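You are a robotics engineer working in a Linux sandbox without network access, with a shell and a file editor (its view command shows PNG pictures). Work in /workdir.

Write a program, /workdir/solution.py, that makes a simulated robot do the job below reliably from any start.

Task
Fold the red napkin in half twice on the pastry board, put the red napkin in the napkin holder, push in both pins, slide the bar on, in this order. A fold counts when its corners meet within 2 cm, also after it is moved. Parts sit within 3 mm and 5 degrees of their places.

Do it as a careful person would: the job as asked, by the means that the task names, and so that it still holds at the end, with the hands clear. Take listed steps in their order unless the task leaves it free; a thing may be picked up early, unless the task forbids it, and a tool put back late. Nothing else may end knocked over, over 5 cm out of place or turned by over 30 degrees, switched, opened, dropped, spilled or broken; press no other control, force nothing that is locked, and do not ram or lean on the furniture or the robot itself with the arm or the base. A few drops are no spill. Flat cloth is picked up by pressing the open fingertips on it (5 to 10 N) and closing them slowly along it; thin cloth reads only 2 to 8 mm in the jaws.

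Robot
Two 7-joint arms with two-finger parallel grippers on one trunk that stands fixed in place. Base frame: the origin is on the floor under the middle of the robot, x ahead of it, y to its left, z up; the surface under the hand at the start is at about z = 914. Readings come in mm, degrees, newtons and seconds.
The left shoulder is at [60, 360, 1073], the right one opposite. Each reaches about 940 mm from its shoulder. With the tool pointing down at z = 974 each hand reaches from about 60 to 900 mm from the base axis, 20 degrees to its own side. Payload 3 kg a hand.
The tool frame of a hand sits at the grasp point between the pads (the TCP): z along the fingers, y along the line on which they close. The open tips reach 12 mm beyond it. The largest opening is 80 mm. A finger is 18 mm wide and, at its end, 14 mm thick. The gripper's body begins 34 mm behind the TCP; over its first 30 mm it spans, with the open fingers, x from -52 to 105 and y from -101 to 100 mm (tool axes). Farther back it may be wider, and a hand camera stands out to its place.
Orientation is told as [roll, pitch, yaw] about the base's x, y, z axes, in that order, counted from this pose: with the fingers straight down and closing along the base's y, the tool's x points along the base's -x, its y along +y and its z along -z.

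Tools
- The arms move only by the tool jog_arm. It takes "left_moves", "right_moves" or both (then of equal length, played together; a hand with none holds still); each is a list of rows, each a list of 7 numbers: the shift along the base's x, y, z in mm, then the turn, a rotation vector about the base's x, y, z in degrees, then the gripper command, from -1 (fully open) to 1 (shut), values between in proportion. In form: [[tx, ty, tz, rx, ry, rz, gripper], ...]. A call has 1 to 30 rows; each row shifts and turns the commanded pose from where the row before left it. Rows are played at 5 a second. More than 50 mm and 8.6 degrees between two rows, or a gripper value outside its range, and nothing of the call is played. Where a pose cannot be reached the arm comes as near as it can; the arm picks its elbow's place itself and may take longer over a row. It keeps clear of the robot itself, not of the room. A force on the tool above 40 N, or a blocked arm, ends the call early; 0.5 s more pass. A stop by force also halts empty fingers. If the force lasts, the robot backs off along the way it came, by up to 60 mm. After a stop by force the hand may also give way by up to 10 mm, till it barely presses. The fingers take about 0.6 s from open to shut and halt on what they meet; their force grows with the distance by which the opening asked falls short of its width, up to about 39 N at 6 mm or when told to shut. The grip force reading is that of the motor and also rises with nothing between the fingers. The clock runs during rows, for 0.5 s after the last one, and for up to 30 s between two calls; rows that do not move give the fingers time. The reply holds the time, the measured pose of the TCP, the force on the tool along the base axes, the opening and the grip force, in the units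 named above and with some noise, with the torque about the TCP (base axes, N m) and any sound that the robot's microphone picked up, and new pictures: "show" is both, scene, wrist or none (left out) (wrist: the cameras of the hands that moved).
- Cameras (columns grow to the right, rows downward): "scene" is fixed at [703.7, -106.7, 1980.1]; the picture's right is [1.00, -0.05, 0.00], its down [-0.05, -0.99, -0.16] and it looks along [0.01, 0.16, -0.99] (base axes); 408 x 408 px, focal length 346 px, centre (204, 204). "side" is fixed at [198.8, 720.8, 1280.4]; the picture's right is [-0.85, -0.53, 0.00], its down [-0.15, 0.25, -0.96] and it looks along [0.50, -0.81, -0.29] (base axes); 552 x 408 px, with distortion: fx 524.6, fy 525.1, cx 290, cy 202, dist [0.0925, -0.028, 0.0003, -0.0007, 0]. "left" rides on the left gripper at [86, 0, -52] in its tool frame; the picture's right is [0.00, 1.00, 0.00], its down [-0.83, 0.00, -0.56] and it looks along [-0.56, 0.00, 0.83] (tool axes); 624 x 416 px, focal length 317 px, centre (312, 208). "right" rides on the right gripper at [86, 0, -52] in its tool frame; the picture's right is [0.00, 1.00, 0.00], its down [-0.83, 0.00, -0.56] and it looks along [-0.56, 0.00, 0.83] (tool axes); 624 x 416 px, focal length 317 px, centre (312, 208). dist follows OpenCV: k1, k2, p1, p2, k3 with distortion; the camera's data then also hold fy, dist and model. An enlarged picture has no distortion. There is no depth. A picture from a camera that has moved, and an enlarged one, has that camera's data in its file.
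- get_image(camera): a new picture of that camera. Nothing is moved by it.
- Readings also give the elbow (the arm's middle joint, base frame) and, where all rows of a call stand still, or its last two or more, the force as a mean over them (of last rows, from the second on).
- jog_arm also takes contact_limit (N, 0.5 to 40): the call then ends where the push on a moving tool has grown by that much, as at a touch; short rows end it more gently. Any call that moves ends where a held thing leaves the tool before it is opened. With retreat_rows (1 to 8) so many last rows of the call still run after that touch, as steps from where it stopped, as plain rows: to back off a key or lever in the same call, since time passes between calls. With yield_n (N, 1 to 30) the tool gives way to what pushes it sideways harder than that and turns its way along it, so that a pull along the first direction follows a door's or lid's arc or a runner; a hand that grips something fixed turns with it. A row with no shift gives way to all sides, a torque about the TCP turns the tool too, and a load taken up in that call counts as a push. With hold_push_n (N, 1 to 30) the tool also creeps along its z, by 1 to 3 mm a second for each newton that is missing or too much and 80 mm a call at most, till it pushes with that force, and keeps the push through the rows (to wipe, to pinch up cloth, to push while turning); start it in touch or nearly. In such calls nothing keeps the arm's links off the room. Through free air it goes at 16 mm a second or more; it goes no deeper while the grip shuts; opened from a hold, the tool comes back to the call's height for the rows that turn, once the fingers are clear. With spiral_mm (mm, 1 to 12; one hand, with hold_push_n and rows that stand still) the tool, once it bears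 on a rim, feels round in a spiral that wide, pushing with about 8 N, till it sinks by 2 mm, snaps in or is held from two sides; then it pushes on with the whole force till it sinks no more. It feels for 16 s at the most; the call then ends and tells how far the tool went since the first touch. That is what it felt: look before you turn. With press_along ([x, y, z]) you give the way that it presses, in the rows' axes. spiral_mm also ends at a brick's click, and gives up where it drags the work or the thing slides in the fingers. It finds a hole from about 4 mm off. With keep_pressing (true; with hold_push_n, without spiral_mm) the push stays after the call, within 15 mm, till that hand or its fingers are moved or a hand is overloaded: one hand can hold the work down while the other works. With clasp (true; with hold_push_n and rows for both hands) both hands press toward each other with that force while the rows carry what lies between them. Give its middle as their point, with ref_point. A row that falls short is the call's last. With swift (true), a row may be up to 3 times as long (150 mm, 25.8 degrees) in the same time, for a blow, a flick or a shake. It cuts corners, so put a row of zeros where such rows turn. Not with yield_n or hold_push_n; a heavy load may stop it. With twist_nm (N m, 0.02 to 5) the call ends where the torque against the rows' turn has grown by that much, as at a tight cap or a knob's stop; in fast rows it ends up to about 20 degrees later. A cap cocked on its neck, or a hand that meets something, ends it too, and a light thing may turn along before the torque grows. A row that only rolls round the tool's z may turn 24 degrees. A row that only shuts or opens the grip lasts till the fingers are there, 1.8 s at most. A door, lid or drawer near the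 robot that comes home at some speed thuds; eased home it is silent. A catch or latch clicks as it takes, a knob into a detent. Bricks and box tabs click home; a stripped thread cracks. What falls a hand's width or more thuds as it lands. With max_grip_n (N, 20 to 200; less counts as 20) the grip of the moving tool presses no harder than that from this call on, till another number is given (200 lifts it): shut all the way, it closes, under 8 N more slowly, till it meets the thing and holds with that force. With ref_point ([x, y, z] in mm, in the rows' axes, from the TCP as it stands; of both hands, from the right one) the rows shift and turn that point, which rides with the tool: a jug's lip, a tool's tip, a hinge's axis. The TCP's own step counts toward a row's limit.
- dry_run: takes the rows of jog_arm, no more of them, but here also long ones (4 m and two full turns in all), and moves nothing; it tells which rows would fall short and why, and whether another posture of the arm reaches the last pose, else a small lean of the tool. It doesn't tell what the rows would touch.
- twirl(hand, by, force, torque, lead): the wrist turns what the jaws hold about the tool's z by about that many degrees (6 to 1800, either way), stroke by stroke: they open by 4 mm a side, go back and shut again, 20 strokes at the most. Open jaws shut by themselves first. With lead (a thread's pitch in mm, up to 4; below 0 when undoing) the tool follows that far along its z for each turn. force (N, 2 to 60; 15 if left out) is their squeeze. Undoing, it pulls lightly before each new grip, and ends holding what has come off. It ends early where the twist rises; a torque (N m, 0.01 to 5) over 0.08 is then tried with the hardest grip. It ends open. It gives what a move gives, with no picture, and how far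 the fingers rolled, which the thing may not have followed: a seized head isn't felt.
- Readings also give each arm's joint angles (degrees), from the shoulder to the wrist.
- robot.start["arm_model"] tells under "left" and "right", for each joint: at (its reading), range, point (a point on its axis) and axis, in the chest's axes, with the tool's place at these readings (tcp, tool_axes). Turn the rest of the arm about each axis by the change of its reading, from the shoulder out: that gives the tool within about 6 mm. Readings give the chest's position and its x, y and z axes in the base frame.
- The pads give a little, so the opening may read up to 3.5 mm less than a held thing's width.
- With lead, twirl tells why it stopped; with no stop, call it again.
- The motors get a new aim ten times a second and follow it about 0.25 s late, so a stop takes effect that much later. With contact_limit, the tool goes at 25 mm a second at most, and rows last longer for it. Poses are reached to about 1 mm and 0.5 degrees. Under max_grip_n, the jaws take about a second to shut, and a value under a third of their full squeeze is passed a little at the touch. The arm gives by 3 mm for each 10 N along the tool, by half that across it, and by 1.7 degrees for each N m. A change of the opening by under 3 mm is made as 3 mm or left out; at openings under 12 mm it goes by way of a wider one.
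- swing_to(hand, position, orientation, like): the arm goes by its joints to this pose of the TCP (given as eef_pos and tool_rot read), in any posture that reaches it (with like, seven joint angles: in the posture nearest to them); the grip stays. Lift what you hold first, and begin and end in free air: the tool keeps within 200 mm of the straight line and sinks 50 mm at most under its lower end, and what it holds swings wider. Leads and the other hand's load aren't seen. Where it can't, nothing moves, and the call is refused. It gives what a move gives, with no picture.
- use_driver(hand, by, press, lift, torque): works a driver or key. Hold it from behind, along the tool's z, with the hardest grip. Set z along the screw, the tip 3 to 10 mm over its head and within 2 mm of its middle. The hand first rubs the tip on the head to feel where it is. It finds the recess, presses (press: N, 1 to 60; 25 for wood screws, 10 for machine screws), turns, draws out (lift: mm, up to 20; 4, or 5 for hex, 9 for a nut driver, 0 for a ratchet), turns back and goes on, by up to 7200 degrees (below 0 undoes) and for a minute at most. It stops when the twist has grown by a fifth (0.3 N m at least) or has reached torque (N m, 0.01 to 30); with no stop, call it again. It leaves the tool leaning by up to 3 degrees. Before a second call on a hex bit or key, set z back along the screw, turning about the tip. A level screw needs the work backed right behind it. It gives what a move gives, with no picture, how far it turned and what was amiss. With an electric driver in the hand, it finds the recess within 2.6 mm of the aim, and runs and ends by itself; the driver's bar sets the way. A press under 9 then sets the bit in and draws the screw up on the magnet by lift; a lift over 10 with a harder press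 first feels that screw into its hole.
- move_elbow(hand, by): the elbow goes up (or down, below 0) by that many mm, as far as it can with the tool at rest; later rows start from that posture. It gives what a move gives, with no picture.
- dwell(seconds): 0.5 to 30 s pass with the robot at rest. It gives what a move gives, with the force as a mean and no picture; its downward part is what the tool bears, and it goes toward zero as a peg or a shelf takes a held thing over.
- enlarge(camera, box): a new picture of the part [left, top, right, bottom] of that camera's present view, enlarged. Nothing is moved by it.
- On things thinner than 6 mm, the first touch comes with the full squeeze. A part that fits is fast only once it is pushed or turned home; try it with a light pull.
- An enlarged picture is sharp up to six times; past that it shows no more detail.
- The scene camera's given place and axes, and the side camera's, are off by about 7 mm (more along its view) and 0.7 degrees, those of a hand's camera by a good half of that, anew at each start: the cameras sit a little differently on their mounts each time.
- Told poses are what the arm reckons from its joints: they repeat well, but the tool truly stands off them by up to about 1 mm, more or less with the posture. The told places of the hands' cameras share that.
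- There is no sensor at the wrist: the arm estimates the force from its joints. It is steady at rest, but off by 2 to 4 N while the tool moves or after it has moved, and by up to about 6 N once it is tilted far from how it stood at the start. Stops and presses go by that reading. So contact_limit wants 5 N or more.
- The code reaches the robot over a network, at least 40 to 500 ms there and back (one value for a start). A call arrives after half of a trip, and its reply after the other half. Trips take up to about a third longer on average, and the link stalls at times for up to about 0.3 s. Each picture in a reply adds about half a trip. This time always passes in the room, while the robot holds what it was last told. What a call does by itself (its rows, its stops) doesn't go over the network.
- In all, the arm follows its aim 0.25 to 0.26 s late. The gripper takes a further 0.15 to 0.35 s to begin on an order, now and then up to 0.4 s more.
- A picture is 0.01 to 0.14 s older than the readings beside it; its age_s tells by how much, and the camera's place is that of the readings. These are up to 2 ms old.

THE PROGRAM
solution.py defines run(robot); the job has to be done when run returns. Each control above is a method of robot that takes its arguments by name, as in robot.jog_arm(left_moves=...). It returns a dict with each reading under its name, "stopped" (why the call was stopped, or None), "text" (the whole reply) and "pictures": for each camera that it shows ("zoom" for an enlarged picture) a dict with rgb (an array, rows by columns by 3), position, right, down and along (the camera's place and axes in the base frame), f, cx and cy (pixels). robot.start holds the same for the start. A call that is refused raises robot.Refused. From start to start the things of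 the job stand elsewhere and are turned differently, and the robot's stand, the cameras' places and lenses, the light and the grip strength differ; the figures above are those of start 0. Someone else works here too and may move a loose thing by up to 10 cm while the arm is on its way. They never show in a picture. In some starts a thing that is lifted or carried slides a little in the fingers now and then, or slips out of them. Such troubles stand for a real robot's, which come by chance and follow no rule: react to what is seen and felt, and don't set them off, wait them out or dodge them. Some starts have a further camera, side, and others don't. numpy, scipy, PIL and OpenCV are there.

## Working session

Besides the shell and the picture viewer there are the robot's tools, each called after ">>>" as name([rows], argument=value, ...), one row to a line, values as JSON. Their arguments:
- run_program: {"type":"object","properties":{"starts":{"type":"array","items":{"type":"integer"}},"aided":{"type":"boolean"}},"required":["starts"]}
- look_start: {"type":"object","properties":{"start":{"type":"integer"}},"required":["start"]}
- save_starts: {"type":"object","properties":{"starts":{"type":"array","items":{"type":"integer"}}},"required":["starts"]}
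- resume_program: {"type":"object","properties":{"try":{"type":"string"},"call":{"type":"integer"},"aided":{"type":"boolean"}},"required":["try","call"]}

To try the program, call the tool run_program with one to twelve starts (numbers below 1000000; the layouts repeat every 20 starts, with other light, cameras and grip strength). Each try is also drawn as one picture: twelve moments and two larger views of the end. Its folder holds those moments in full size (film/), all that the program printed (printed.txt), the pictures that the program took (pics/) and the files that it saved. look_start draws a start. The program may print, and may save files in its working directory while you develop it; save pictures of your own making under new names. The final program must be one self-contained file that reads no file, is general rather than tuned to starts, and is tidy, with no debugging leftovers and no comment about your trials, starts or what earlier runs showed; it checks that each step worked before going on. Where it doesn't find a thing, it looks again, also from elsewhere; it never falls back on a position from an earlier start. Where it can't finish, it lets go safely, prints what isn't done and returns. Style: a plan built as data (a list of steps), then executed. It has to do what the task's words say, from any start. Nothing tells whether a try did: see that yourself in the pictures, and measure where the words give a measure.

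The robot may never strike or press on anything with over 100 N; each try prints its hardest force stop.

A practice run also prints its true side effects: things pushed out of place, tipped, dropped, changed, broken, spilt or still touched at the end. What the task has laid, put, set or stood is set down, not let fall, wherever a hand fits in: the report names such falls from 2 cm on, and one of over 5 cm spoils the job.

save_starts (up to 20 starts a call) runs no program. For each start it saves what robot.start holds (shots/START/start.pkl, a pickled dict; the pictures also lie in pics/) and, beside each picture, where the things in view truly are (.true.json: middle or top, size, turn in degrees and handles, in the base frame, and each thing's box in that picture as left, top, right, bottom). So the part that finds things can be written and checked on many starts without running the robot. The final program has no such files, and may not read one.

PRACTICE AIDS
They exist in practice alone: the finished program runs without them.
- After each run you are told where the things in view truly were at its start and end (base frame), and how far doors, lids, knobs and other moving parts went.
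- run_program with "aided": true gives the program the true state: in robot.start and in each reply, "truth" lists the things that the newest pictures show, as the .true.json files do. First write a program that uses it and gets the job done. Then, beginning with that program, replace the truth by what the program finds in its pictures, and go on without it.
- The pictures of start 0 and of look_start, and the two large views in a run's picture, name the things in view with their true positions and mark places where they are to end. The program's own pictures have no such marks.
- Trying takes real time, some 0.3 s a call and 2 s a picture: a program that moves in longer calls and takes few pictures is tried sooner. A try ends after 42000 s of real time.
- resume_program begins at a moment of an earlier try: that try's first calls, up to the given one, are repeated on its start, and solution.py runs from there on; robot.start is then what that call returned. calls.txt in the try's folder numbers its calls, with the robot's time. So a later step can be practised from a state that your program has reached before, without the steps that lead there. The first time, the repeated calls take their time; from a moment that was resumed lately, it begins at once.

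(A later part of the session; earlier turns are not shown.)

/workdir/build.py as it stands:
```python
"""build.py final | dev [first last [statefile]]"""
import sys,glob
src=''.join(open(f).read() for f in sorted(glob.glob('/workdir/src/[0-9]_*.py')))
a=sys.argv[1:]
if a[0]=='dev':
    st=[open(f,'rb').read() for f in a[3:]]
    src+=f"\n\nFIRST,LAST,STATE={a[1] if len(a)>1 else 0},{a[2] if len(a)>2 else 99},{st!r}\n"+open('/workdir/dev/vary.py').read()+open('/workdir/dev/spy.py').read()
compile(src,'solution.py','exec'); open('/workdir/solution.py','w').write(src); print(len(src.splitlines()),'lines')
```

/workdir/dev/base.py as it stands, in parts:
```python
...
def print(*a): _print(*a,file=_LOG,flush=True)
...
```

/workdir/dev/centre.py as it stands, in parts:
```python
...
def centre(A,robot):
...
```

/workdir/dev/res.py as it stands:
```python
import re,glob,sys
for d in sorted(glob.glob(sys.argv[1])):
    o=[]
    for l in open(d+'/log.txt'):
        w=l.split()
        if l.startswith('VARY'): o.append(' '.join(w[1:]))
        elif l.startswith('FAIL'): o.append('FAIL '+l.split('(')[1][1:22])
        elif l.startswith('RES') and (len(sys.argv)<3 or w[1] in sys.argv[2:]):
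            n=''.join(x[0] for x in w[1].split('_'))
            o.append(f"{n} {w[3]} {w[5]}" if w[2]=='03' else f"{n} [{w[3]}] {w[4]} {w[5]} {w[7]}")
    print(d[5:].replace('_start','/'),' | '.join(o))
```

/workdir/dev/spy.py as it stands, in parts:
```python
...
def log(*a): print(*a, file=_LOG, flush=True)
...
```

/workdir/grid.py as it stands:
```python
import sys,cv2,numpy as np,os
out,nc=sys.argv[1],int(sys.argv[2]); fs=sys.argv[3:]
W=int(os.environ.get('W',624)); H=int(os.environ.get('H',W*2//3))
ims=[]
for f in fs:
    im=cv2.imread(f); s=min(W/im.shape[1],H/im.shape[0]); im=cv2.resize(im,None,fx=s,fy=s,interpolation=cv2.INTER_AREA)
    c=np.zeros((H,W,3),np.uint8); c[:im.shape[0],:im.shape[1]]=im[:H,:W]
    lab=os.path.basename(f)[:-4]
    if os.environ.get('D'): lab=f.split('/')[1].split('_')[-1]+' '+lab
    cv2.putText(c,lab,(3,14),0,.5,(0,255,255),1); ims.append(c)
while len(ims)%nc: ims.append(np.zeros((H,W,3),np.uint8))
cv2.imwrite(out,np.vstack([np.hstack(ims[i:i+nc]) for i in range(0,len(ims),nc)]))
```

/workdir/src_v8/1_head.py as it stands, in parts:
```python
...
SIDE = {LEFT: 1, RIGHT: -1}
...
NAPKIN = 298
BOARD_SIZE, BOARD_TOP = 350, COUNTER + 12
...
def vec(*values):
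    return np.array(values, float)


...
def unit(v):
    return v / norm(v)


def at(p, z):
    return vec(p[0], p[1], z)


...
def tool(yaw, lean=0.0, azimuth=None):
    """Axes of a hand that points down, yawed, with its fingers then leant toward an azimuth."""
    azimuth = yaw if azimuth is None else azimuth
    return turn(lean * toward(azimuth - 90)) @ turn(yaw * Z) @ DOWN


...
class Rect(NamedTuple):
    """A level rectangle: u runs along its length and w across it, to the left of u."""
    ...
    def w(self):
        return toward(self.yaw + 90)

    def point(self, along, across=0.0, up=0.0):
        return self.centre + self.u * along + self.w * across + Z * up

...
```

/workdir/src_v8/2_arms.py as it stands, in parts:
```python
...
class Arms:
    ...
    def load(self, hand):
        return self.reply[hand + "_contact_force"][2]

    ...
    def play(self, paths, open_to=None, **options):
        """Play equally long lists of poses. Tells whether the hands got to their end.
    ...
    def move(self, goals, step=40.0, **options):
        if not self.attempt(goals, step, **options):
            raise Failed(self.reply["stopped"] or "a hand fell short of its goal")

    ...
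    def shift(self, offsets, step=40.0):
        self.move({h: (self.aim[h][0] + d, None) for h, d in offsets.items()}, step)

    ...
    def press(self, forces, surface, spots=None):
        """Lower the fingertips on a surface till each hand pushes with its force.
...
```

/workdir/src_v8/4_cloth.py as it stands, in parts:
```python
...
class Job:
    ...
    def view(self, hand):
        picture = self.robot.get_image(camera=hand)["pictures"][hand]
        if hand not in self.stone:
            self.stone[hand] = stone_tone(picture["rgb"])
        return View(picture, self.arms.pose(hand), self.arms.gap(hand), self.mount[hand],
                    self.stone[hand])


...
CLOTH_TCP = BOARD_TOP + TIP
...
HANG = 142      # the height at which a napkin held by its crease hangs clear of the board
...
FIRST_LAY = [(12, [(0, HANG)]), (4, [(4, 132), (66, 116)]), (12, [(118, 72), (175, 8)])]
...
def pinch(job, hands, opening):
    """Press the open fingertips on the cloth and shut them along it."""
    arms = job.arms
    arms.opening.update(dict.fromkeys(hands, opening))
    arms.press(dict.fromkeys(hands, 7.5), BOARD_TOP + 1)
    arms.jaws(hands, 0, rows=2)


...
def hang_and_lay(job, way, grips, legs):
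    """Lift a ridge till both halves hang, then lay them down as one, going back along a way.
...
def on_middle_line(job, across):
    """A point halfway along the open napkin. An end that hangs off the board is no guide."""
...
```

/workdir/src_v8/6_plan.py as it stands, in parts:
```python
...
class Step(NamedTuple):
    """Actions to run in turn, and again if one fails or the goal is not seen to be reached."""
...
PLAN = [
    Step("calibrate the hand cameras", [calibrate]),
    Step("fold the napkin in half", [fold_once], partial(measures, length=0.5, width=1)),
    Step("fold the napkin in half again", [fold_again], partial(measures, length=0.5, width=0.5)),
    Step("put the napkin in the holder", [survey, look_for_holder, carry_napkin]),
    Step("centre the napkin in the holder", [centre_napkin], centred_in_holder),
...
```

```bash
cd /workdir && python3 dev/res.py 'runs/05[2-6]*' | cut -c1-200; python3 dev/res.py 'runs/041*' | cut -c1-150; cat dev/spy.py | head -120; cat dev/vary1.py
```

```text
052/105 fo -3,1,0 -3,4,-1 | fa [32] -8,29,0 -15,28,0 -5,13,3 | FAIL the napkin does not l | fa [32] -8,29,0 -15,28,0 -5,13,3 | FAIL the napkin does not l | fa [32] -8,29,0 -15,28,0 -5,13,3 | cn [31] -
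052/106 fo 1,17,-1 -3,-2,0 | fa [36] -5,8,2 -6,4,1 -35,-7,3 | FAIL stopped in row 1  | cn [37] -5,7,2 -6,3,1 -37,-5,3 | cn [38] -5,6,2 -5,4,1 -38,-1,3
052/107 fo -3,2,0 -4,3,0 | fa [8] -2,5,2 -7,4,1 -1,5,3 | cn [8] -1,4,2 -7,3,1 -1,4,3
052/108 fo -4,1,0 -4,2,0 | fa [8] 1,5,2 -5,1,1 2,3,3 | cn [7] 1,4,2 -4,1,1 2,3,3
052/111 fo -2,1,0 -3,2,0 | fa [5] -1,5,2 -4,3,1 -1,4,3 | cn [5] 0,4,2 -4,2,1 0,3,3
052/112 fo -3,1,0 -3,2,0 | fa [10] -5,4,2 -9,3,1 -4,6,3 | cn [8] -3,4,2 -7,3,1 -2,5,3
052/113 fo -3,2,0 -5,2,0 | fa [8] -3,5,2 -7,4,1 -3,5,3 | cn [5] -2,4,2 -5,2,1 -2,4,3
052/116 fo -2,1,0 -4,1,0 | fa [6] -2,4,2 -5,2,1 -1,5,3 | cn [5] 0,4,2 -4,2,1 0,4,3
052/117 fo -2,1,0 -3,3,-1 | fa [7] 0,5,2 -6,4,1 0,5,3 | cn [6] 0,4,2 -5,4,1 0,4,3
052/122 fo -3,0,0 -4,2,0 | fa [8] -4,4,2 -7,2,1 -4,6,3 | cn [8] -4,5,2 -6,2,1 -4,6,3
052/125 fo -2,1,-1 -3,3,0 | fa [11] -2,11,2 -6,5,1 -2,8,3 | cn [8] -4,7,2 -6,3,1 -4,6,3
052/145 fo -2,1,0 -3,3,0 | fa [6] -2,4,2 -5,2,1 -2,5,3 | cn [6] -2,4,2 -5,2,1 -2,5,3
053/105 
054/105 FAIL stop') 
 | fa [68] 2,67,-1 -3,-1,-1 3,55,1
055/105 fa [8] 0,5,2 -6,5,1 0,6,3
056/105 fa [15] -4,9,2 -12,9,1 -6,12,2
041/33 fo -3,1,0 -3,2,0 | fa [14] -4,11,2 -10,10,0 -1,9,2 | cn [12] -3,7,2 -9,8,0 -1,5,2
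041/37 fo -2,1,0 -3,3,0 | fa [6] -1,3,2 -5,3,1 -1,4,3 | cn [5] 0,3,2 -4,2,1 -1,3,3 | FAIL stopped in row 3  | FAIL stopped in row 3  | FAIL stopped in
041/40 fo -3,1,0 -4,2,0 | fa [8] -3,3,2 -7,3,1 -4,4,3 | cn [7] -3,3,2 -6,3,1 -3,4,3
041/42 fo -2,-1,-1 -5,1,0 | fa [38] -26,19,1 -30,24,0 -24,22,2 | cn [37] -22,23,2 -26,26,0 -15,10,2
041/46 fo -3,2,0 -4,2,0 | fa [8] -3,5,2 -7,4,1 -3,5,3 | cn [8] -3,4,2 -7,4,1 -3,5,3 | FAIL stopped in row 3  | FAIL stopped in row 3 
041/48 fo -4,2,0 -4,3,0 | fa [8] -3,6,2 -7,4,1 -1,5,2 | cn [13] -10,8,2 -6,5,1 -13,1,3
041/52 fo -4,2,0 -4,3,0 | fa [8] -5,4,2 -8,2,1 -2,4,3 | cn [6] -4,4,2 -6,2,1 -2,4,3
041/56 fo -3,2,0 -3,2,0 | fa [9] -5,5,2 -8,4,1 -3,4,3 | cn [7] -3,5,2 -6,4,1 -2,4,3
041/60 fo -3,0,0 -4,2,0 | fa [10] -6,4,2 -9,3,1 -5,5,3 | cn [8] -3,4,2 -7,4,1 -3,5,3
041/62 fo -4,1,0 -4,2,0 | fa [10] -7,6,2 -9,5,1 -6,7,3 | cn [7] -3,5,2 -5,4,1 -3,6,3
041/67 fo -3,2,0 -3,4,0 | fa [12] -8,9,2 -9,6,1 -4,6,2 | cn [10] -6,8,2 -7,4,1 -3,5,3
041/71 fo -3,2,0 -4,3,0 | fa [7] -5,5,2 -6,3,1 -1,2,2 | cn [7] -5,4,2 -5,3,1 -1,2,2 | FAIL stopped in row 5  | FAIL the pin is not where  | FAIL the p


# ======== practice harness
import time, pickle, traceback, sys
np.set_printoptions(precision=1, suppress=True, linewidth=250)
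_LOG = open("log.txt", "w")
def log(*a): print(*a, file=_LOG, flush=True)
def _s(v): return ','.join(f"{x:.1f}".rstrip('0').rstrip('.') for x in v)
def _r(r): return None if r is None else f"[{_s(r.centre[:2])} yaw {r.yaw:.1f} {r.length:.0f}x{r.width:.0f}]"
class Spy:
    def __init__(s, r):
        s.r = r; s.Refused = r.Refused; s.n = 0; s.tag = 'x'; s.seen = {}; s.start = r.start
        if 'left_eef_pos' not in s.start: s.start = r.dwell(seconds=.5)
        s.cams = r.start.get('pictures', {}); s.note(r.start)
        if 'scene' not in s.cams:
            try: s.cams = r.get_image(camera='side')['pictures']
            except Exception: s.cams = r.get_image(camera='scene')['pictures']
    def note(s, L):
        T = {}
        for t in L.get('truth') or []:
            n = t['name']
            if n == 'red napkin': T[n] = ' '.join(_s(c) for c in t['own_corners']) + f" top {t['top_z']} open {t['lies_open']}"; s.nap = t
            elif n in ('brass pin', 'weight bar', 'pin block', 'bottle stopper'): T[n] = T.get(n, '') + f"{_s(t['centre'])} y{t['yaw']} t{t['tilt']}; "
            elif n in ('pastry board', 'napkin holder') and 'top' in t: T[n] = f"{_s(t['top'])} y{t['yaw']}"
        for n, v in T.items():
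            if s.seen.get(n) != v: log('      T', n, v)
        s.seen.update(T)
    def get_image(s, **k):
        s.n += 1; L = s.last = s.r.get_image(**k); s.note(L); return L
    def __getattr__(s, name):
        def call(**k):
            s.n += 1; t = time.time(); L = getattr(s.r, name)(**k)
            hs = [h for h in HANDS if h + '_moves' in k] or HANDS
            if 'left_eef_pos' in L:
                log(f"  #{s.n} t={L['t']:.1f}/{time.time()-t:.0f}", *[f"| {h[0]} {_s(L[h+'_eef_pos'])} r{_s(np.round(L[h+'_tool_rot']))} F{_s(L[h+'_contact_force'])} g{L[h+'_finger_gap']}" for h in hs], {a: b for a, b in k.items() if 'moves' not in a} or '', L['stopped'] or '')
            for ln in L['text'].splitlines():
                if not ln.startswith(('t:', 'left_', 'right_', 'chest', 'left joints allow', 'right joints allow', 'stops so far', 'hardest press')): log('   >>', ln[:260])
            if s.tag in PROBE and hasattr(s, 'nap') and name == 'jog_arm' and (L['right_finger_gap'] < 20 or s.shut):
                s.get_image(camera='right'); O = np.array(s.nap['own_corners']); log('PROBE', L['right_finger_gap'], ' '.join(_s(c) for c in (O - O[2])))
            s.shut = L.get('right_finger_gap', 80) < 20
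            return L
        return call
    def shot(s, name, job, c=None, e=None):
        cam = 'side' if 'side' in s.cams else 'scene'
        if cam not in s.cams: return s.get_image(camera='scene')
        p = s.cams[cam]; zs = (920, 960) if c is None else (c[2] - e / 2, c[2] + e / 2); c = job.napkin.centre if c is None else c; e = e or max(job.napkin.length, job.napkin.width) / 2 + 25
        d = np.array([[c[0] + x, c[1] + y, z] for x in (-e, e) for y in (-e, e) for z in zs]) - p['position']; z = d @ p['along']
        uv = np.c_[p['cx'] + p['f'] * (d @ p['right']) / z, p['cy'] + p['f'] * (d @ p['down']) / z]; h, w = p['rgb'].shape[:2]
        box = [int(x) for x in (*np.clip(uv.min(0), 0, [w - 20, h - 20]), *np.clip(uv.max(0), 20, [w, h]))]
        s.n += 1; L = s.r.enlarge(camera=cam, box=box); s.note(L)
        cv2.imwrite(f's_{name}.png', L['pictures']['zoom']['rgb'][:, :, ::-1])
_view = Job.view
def _v(job, hand):
    v = _view(job, hand); s = job.robot; name = f"v{s.n:03d}_{s.tag}_{hand[0]}"; log('    view', name)
    cv2.imwrite(name + '.png', v.rgb[:, :, ::-1])
    pickle.dump(dict(args=(s.last['pictures'][hand], job.arms.pose(hand), job.arms.gap(hand), job.mount[hand], job.stone[hand]), truth=s.last.get('truth'), board=job.board and tuple(job.board), holder=job.holder and tuple(job.holder)), open(name + '.pkl', 'wb'))
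    return v
Job.view = _v
def _trace(name):
    f = globals()[name]
    def g(*a, **k):
        try: r = f(*a, **k)
        except Failed as e: log('    ?', name, 'FAILED', e); raise
        log('    =', name, _r(r) if isinstance(r, Rect) else np.round(r, 1).tolist() if r is not None else None); return r
    globals()[name] = g
for _n in TRACE: _trace(_n)
def _wrap(action):
    name = getattr(action, '__name__', None) or action.func.__name__
    def g(job):
        s = job.robot; s.tag = name; log('ACT', name); _save(job)
        try:
            r = action(job)
            if isinstance(r, (bool, np.bool_)): log('GOAL', name, r, _r(job.napkin))
            return r
        except Exception as e: log('FAIL', name, repr(e), '' if isinstance(e, Failed) else traceback.format_exc()); raise
        finally:
            if name in SHOTS and job.napkin is not None and hasattr(s, 'nap'):
                s.shot(name, job); O = np.array(s.nap['own_corners'])
                D = np.linalg.norm(O[:, None] - O, axis=2)
                log('RES', name, f"03 {_s(O[0]-O[3])} 12 {_s(O[1]-O[2])}" if D.max() > 100 else f"spread {D.max():.0f} " + ' '.join(_s(c) for c in (O - O[2])))
    return g
_carry = carry_out
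def _save(job):
    pickle.dump({k: (('R',) + tuple(v) if isinstance(v, Rect) else v) for k, v in vars(job).items() if k not in ('robot', 'arms', 'surveyed', 'views')}, open(f'state_{job.robot.n}.pkl', 'wb'))
def carry_out(job, step):
    log('STEP', step.name, 'call', job.robot.n)
    return _carry(job, step._replace(actions=[_wrap(a) for a in step.actions], goal=step.goal and _wrap(step.goal)))
_run = run
def run(robot):
    global PLAN
    B = [t['top'] for t in robot.start.get('truth') or [] if t['name'] == 'pastry board' and 'top' in t]
    key = int(np.argmin(np.linalg.norm(np.array([(809,14),(807,-32),(792,6),(743,17),(716,43),(730,24),(807,-38),(784,-22),(794,11),(714,13),(730,17),(736,26),(786,19),(763,-20),(817,-31),(754,20),(787,7),(742,14),(775,18),(768,18)]) - B[0][:2], axis=1))) if B else 0
    t0 = time.time(); VARY(key)
    if STATE:
        init = Job.__init__
        def again(job, r):
            sts = [{k: Rect(*v[1:]) if isinstance(v, tuple) and v[0] == 'R' else v for k, v in pickle.loads(b).items()} for b in STATE]
            if len(sts) > 1:
                r.get_image(camera='scene'); sts.sort(key=lambda q: norm(q['napkin'].centre[:2] - r.nap['centre'][:2]))
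            init(job, r); vars(job).update(sts[0])
        Job.__init__ = again
    PLAN = globals().get('TEST') or PLAN[FIRST:LAST]
    _run(Spy(robot)); log('END real', round(time.time() - t0))
SHOTS=['fold_once','fold_again','carry_napkin','centre_napkin']
PROBE=[]
TRACE=['find_board','napkin_rect','find_holder','find_checks']
def VARY(key): pass
_held=check_held
def check_held(job,hands):
    p=np.mean([job.arms.pos(h) for h in hands],0); job.robot.shot(f'p{job.robot.n:03d}',job,at(p,(p[2]+930)/2),70*len(hands))
    O=np.array(job.robot.nap['own_corners']); log('HELD',job.robot.tag[0],[job.arms.gap(h) for h in hands],'03',_s(O[0]-O[3]),'12',_s(O[1]-O[2]),'32',_s(O[3]-O[2]),'z',_s(O[:,2]-926))
    _held(job,hands)
TRACE+=['agreement','upright_pins','exact_socket','find_bar','bar_on_board','lying_pin']
def close(job,name,box=(192,260,432,416)):
    s=job.robot; s.n+=1; L=s.r.enlarge(camera='right',box=list(box)); s.note(L)
    im=L['pictures']['zoom']['rgb'][:,:,::-1].astype(float)
    cv2.imwrite(f'z{s.n:03d}_{name}.png',np.uint8(255*np.clip(im/np.percentile(im,99),0,1)**.6))
```

```bash
cd /workdir && ls runs/057_start105/s_* runs/057_start54/s_* runs/057_start21/s_* | tr '\n' ' '; f=""; for s in 105 54 21; do f="$f $(ls runs/057_start$s/s_p0*.png | sed -n 5,7p) runs/057_start$s/s_fold_again.png"; done; D=1 W=390 python3 grid.py v/g.png 4 $f
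```

```text
runs/057_start105/s_carry_napkin.png runs/057_start105/s_fold_again.png runs/057_start105/s_fold_once.png runs/057_start105/s_p022.png runs/057_start105/s_p024.png runs/057_start105/s_p026.png runs/057_start105/s_p028.png runs/057_start105/s_p047.png runs/057_start105/s_p049.png runs/057_start105/s_p051.png runs/057_start105/s_p069.png runs/057_start105/s_p071.png runs/057_start105/s_p073.png runs/057_start105/s_stroke_flat.png runs/057_start21/s_carry_napkin.png runs/057_start21/s_fold_again.png runs/057_start21/s_fold_once.png runs/057_start21/s_p023.png runs/057_start21/s_p025.png runs/057_start21/s_p027.png runs/057_start21/s_p029.png runs/057_start21/s_p046.png runs/057_start21/s_p048.png runs/057_start21/s_p050.png runs/057_start21/s_p068.png runs/057_start21/s_p070.png runs/057_start21/s_p072.png runs/057_start21/s_stroke_flat.png runs/057_start54/s_carry_napkin.png runs/057_start54/s_fold_again.png runs/057_start54/s_fold_once.png runs/057_start54/s_p023.png runs/057_start54/s_p025.png runs/057_start54/s_p027.png runs/057_start54/s_p029.png runs/057_start54/s_p046.png runs/057_start54/s_p048.png runs/057_start54/s_p050.png runs/057_start54/s_p068.png runs/057_start54/s_p070.png runs/057_start54/s_p072.png runs/057_start54/s_stroke_flat.png 
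```

View /workdir/v/g.png

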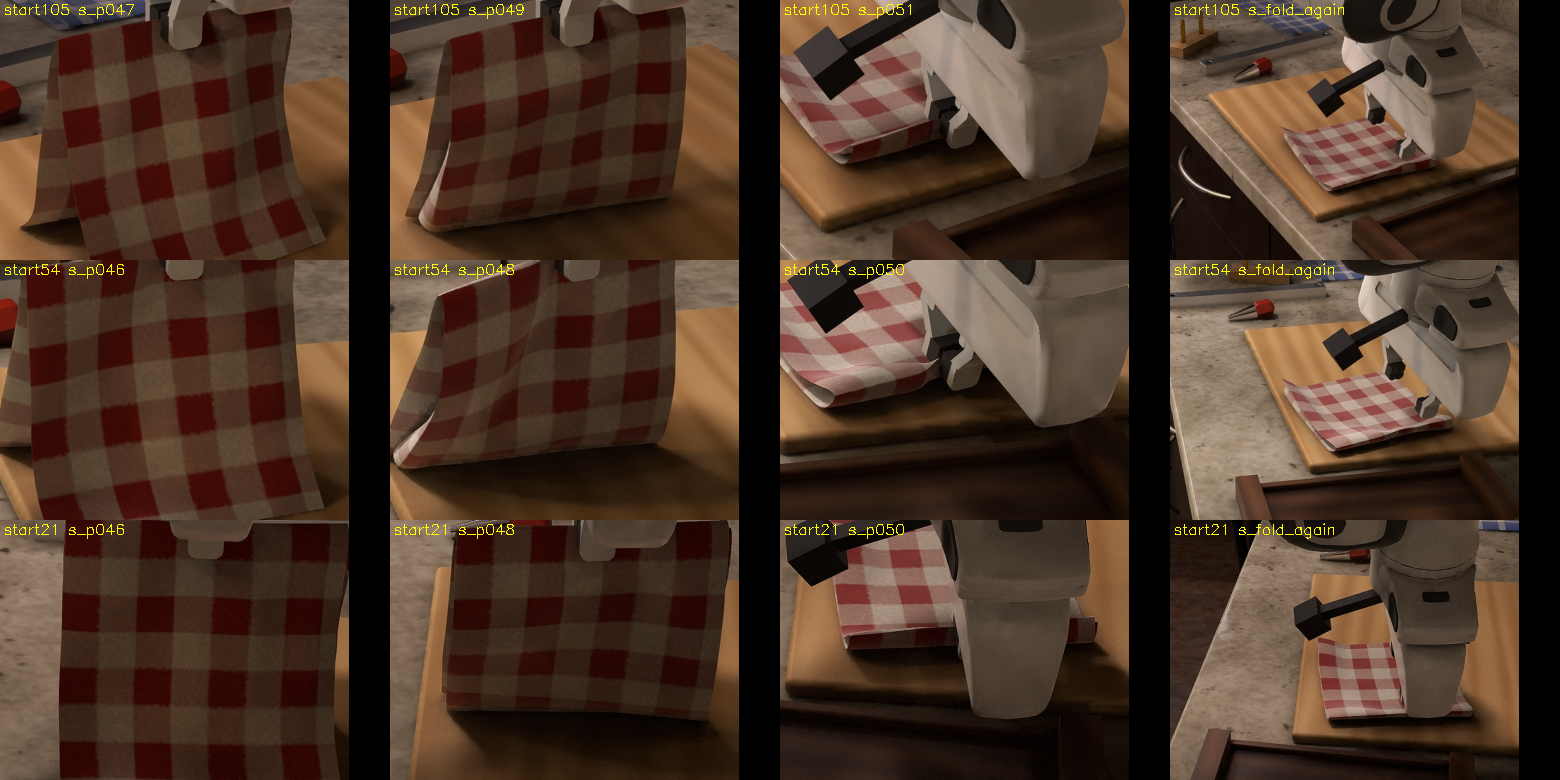

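```bash
cd /workdir && for d in 055_start105 056_start105 057_start105 057_start54 057_start21 057_start42 052_start111 052_start116; do echo $d; sed -n '/ACT fold_again/,/RES fold_again/p' runs/$d/log.txt | grep -E "HELD|RES" | head -4| cut -c1-150; done; sed -n '/ACT fold_again/,/RES fold_again/p' runs/055_start105/log.txt | grep -v "^ *view" | cut -c1-130;  sed -n '/ACT fold_again/,/RES fold_again/p' runs/057_start54/log.txt | grep -v "^ *view" | cut -c1-130 | tail -14
```

```text
055_start105
HELD f [3.1] 03 -3,1,0 12 -3,20,0 32 -1,98,0 z 1,1,1,1
HELD f [3.1] 03 0,-6,0 12 -10,10,0 32 -3,16,0 z 1,1,1,1
HELD f [3.2] 03 1,-3,-1 12 -11,9,1 32 -6,12,3 z 3,2,1,4
RES fold_again spread 8 0,5,2 -6,5,1 0,0,0 0,6,3
056_start105
HELD f [4.5] 03 -3,1,0 12 -2,18,0 32 -1,78,0 z 1,1,1,1
HELD f [4.5] 03 3,-5,0 12 -10,10,0 32 -5,14,0 z 1,1,1,1
HELD f [4.5] 03 2,-3,0 12 -12,9,1 32 -6,12,2 z 3,2,1,3
RES fold_again spread 15 -4,9,2 -12,9,1 0,0,0 -6,12,2
057_start105
HELD f [2.9] 03 -3,1,0 12 -3,20,0 32 1,83,0 z 1,1,1,1
HELD f [2.9] 03 -1,-3,0 12 -13,22,0 32 -4,25,0 z 1,1,1,1
HELD f [2.9] 03 -1,-2,-1 12 -16,19,0 32 -8,20,1 z 1,1,1,2
RES fold_again spread 26 -9,18,0 -16,20,0 0,0,0 -8,20,1
057_start54
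HELD f [3.6] 03 -1,1,0 12 -5,16,0 32 -8,79,0 z 1,1,1,1
HELD f [3.6] 03 3,-3,1 12 -15,9,0 32 -10,12,0 z 2,1,1,1
HELD f [3.6] 03 3,-2,-1 12 -17,8,1 32 -11,12,3 z 3,2,1,4
RES fold_again spread 19 -8,10,2 -17,8,1 0,0,0 -11,13,2
057_start21
HELD f [2.8] 03 -3,1,0 12 -4,18,0 32 -7,83,0 z 1,1,1,1
HELD f [2.8] 03 2,-5,0 12 -10,6,0 32 -5,12,0 z 1,1,1,1
HELD f [2.8] 03 1,-3,0 12 -11,5,1 32 -6,9,2 z 3,2,1,3
RES fold_again spread 12 -4,6,2 -11,5,1 0,0,0 -6,9,2
057_start42
HELD f [4.6] 03 -2,1,0 12 -3,15,0 32 -2,72,0 z 1,1,1,1
HELD f [4.6] 03 1,-1,0 12 -14,10,0 32 -9,12,0 z 1,1,1,1
HELD f [4.6] 03 2,-1,-1 12 -14,8,1 32 -10,12,3 z 3,2,1,4
RES fold_again spread 16 -9,11,2 -14,8,1 0,0,0 -10,12,3
052_start111
HELD f [2.8] 03 -1,1,-1 12 -4,13,0 32 -2,52,1 z 1,1,1,2
HELD f [2.8] 03 -1,1,-1 12 -5,5,0 32 0,6,1 z 1,1,1,2
HELD f [2.8] 03 -1,0,-1 12 -5,5,1 32 -1,5,3 z 3,2,1,4
RES fold_again spread 5 -1,5,2 -4,3,1 0,0,0 -1,4,3
052_start116
HELD f [2.9] 03 -3,0,-1 12 -3,18,0 32 1,58,1 z 1,1,1,2
HELD f [2.9] 03 -2,-1,0 12 -7,5,0 32 -1,7,0 z 1,1,1,1
HELD f [3.1] 03 0,-1,-1 12 -7,3,1 32 -3,6,3 z 3,2,1,4
RES fold_again spread 6 -2,4,2 -5,2,1 0,0,0 -1,5,3
ACT fold_again
  #1 t=57.8/4 | l 700.2,130.2,1129.8 r0,0,-90 F0.9,-0.5,-0.4 g79.8 | r 700.7,-130,1130.2 r-0,0,90 F1.6,-1.4,0 g80.0  
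    = find_board [729.3,23.1 yaw -2.9 350x350]
    = napkin_rect [676.4,33.5 yaw -2.8 147x296]
  #4 t=62.7/14 | l 599.8,330.1,1090.6 r0,0,-90 F1.9,-0.5,0.7 g79.8 | r 688.6,32.1,972.8 r0,0,-3 F0.3,-2.6,0.6 g80.0  
    = agreement 0.9
  #6 t=64.5/8 | r 687.5,33.4,944.6 r0,0,-3 F0.2,-1.9,1.5 g80.0  
  #7 t=66.0/9 | r 687.8,33.5,939.6 r0,-0,-3 F-1.7,-2.3,10.3 g80.0  
  #8 t=68.5/26 | r 688.2,33.4,939.7 r0,-0,-3 F0.1,-0.1,8.2 g55.0  
      T red napkin 757,168,927 743,-103,927 746,-106,927 759,166,927 top 949.0 open 0.48
  #10 t=70.5/16 | r 687.4,33.5,955.4 r0,-0,-3 F-0.8,-0.4,-0.6 g54.9  
  #11 t=72.3/12 | r 687.4,33.6,943.7 r0,-0,-3 F1.6,0.1,0.8 g19.8  
  #12 t=73.8/19 | r 687.6,33.7,939.6 r0,-0,-3 F0.3,-0.9,7.5 g19.8  
      T red napkin 757,168,927 744,-103,927 746,-107,927 760,167,927 top 948.0 open 0.48
  #14 t=76.7/43 | r 688.3,33.7,939.4 r0,-0,-3 F-0.1,-1.1,6.8 g3.2  
      T red napkin 757,164,927 745,-96,927 747,-99,927 760,162,927 top 952.0 open 0.45
  #16 t=78.5/24 | r 687.6,32.9,955.5 r-0,0,-3 F-0.4,-1.7,-2.1 g3.1  
      T red napkin 758,161,927 745,-98,927 747,-101,927 760,160,927 top 962.0 open 0.46
  #18 t=80.3/18 | r 687.5,32.9,943.4 r-0,0,-3 F0.6,-1.2,0.8 g3.1  
  #19 t=83.2/41 | r 687.4,33.9,1053.9 r-0,0,-3 F1,-1,-0.5 g3.1  
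      T red napkin 753,79,927 754,0,927 757,-20,927 756,78,927 top 1056.0 open 0.2
HELD f [3.1] 03 -3,1,0 12 -3,20,0 32 -1,98,0 z 1,1,1,1
  #21 t=88.1/40 | r 657.9,-8.1,1052.6 r-0,0,-3 F0.8,-0.3,-0.7 g3.1  
      T red napkin 728,32,927 721,32,927 731,22,927 728,38,927 top 1055.0 open 0.13
HELD f [3.1] 03 0,-6,0 12 -10,10,0 32 -3,16,0 z 1,1,1,1
  #23 t=92.0/47 | r 653,-107.4,945.7 r12,-0,-3 F2.7,-0.3,1.1 g3.2  
      T red napkin 726,24,929 720,24,928 731,15,927 725,27,930 top 952.0 open 0.25
HELD f [3.2] 03 1,-3,-1 12 -11,9,1 32 -6,12,3 z 3,2,1,4
  #25 t=94.3/21 | r 653.1,-107.5,946 r12,0,-3 F3.1,0.4,1.5 g50.1  
  #26 t=95.9/13 | r 652.5,-119.4,995.7 r12,0,-3 F1.4,-0.9,-2 g50.1  
      T red napkin 731,20,929 725,20,928 731,15,927 731,21,930 top 938.0 open 0.26
RES fold_again spread 8 0,5,2 -6,5,1 0,0,0 0,6,3
  #45 t=62.0/95 | r 722.1,-25,939.6 r0,-0,1 F1.6,-0.1,8.4 g3.8  
  #46 t=64.8/50 | r 721.2,-25.4,1060.1 r0,-0,1 F1.7,0.5,0 g3.6  
      T red napkin 788,15,927 792,-49,927 797,-65,927 789,14,927 top 1062.0 open 0.18
HELD f [3.6] 03 -1,1,0 12 -5,16,0 32 -8,79,0 z 1,1,1,1
  #48 t=68.7/72 | r 728.3,-70.8,1061.7 r0,0,13 F1.1,-1.1,-0.4 g3.6  
      T red napkin 792,-26,928 784,-26,927 799,-35,927 789,-23,927 top 1063.0 open 0.12
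HELD f [3.6] 03 3,-3,1 12 -15,9,0 32 -10,12,0 z 2,1,1,1
  #50 t=72.2/50 | r 752.8,-173,946.2 r12,0,13 F1.3,-0.3,0.5 g3.6  
      T red napkin 790,-27,929 781,-29,928 798,-37,927 787,-25,930 top 951.0 open 0.25
HELD f [3.6] 03 3,-2,-1 12 -17,8,1 32 -11,12,3 z 3,2,1,4
  #52 t=73.5/14 | r 752.7,-173,946.2 r12,0,13 F1.4,-0.8,0.3 g50.0  
  #53 t=74.8/4 | r 755.9,-184.6,996.2 r12,0,13 F2.9,-1.5,-1.7 g50.0  
      T red napkin 790,-27,929 781,-29,928 798,-37,927 787,-24,929 top 947.0 open 0.27
RES fold_again spread 19 -8,10,2 -17,8,1 0,0,0 -11,13,2
```

```bash
cd /workdir && cat > dev/ids.py <<'E'
import glob,json,sys
o={}
for s in map(int,sys.argv[1:]):
    f=(glob.glob(f'runs/*_start{s}/pics/000_scene.json')+glob.glob(f'shots/{s}/pics/*scene.json'))[0]
    o[s]=[round(x,1) for x in json.load(open(f))['position']]
print('IDS=',o)
E
sed -i 's/    t0 = time.time(); VARY(key)/    if "IDS" in globals(): key = min(IDS, key=lambda k: norm(np.array(IDS[k]) - robot.start["pictures"]["scene"]["position"]))\n    t0 = time.time(); VARY(key)/' dev/spy.py
cp dev/vary1.py dev/vary.py; python3 dev/ids.py 6 26 46 66 106 7 27 67 107 105 54 42 | tee -a dev/vary.py
cat >> dev/vary.py <<'E'
TAB={26:('A',6,24),106:('B',6,36),46:('C',6,10),66:('A',6,36),6:('B',6,24),
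     27:('B',-5,10),7:('A',-5,10),67:('C',-5,36),107:('C',-5,24),105:('B',-5,24),54:('C',6,24),42:('A',-5,36)}
SECOND_LAY=[(0,[(0,HANG+4),(3,134),(60,119),(105,114)]),(12,[(150,68),(205,8)])]
def VARY(key):
    global GX,V1,ERR
    V1,ERR,GX=TAB[key]; log('VARY',V1,ERR,GX)
def fold_once(job):
    arms, board, napkin = job.arms, job.board, job.napkin
    inset,op={'A':(45,31),'B':(24,34),'C':(45,80)}[V1]
    C=np.array(job.robot.nap['own_corners'],float); w=unit(at(C[3]-C[2],0)); u=vec(w[1],-w[0],0)
    P={h:on_middle_line(job,(napkin.width/2-inset)*SIDE[h]) for h in HANDS}
    P={h:p+(ERR-149-(p-C[2])@u)*u for h,p in P.items()}
    arms.opening.update(dict.fromkeys(HANDS, op))
    arms.move({h: (P[h] + 55 * Z, tool(napkin.yaw - 90 * SIDE[h])) for h in HANDS})
    if V1=='C':
        arms.press(dict.fromkeys(HANDS,8), BOARD_TOP + 1)
        arms.play({h: [arms.aim[h]] * 7 for h in HANDS}, open_to=56)
        arms.shift(dict.fromkeys(HANDS, 20 * Z), step=10); op=20
    pinch(job, HANDS, op)
    arms.shift(dict.fromkeys(HANDS, 20 * Z), step=10)
    for h in HANDS: job.view(h)
    way = Rect(at(board.point(np.clip(805 - board.centre[0], 5, 60), 8), CLOTH_TCP), board.yaw)
    grips = {h: ((NAPKIN / 2 - inset - 2) * SIDE[h], tool(way.yaw - 90 * SIDE[h])) for h in HANDS}
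    hang_and_lay(job, way, grips, FIRST_LAY)
TEST=[PLAN[0],Step('f',[survey,fold_once],tries=1),Step('g',[fold_again],tries=1),PLAN[3]._replace(tries=1)]
E
python3 build.py dev 0 5
```

```text
IDS= {6: [611.8, -146.1, 1981.7], 26: [662.3, 61.2, 1981.7], 46: [685.7, 314.3, 1911.3], 66: [639.9, -320.7, 1945.2], 106: [280.4, -227.0, 2265.6], 7: [717.5, -173.1, 2006.9], 27: [665.9, -358.0, 1955.2], 67: [702.8, 44.4, 2021.2], 107: [624.1, -119.9, 2016.8], 105: [705.2, 308.3, 1940.8], 54: [409.8, -241.3, 2306.0], 42: [567.6, 333.8, 1924.9]}
1476 lines
```

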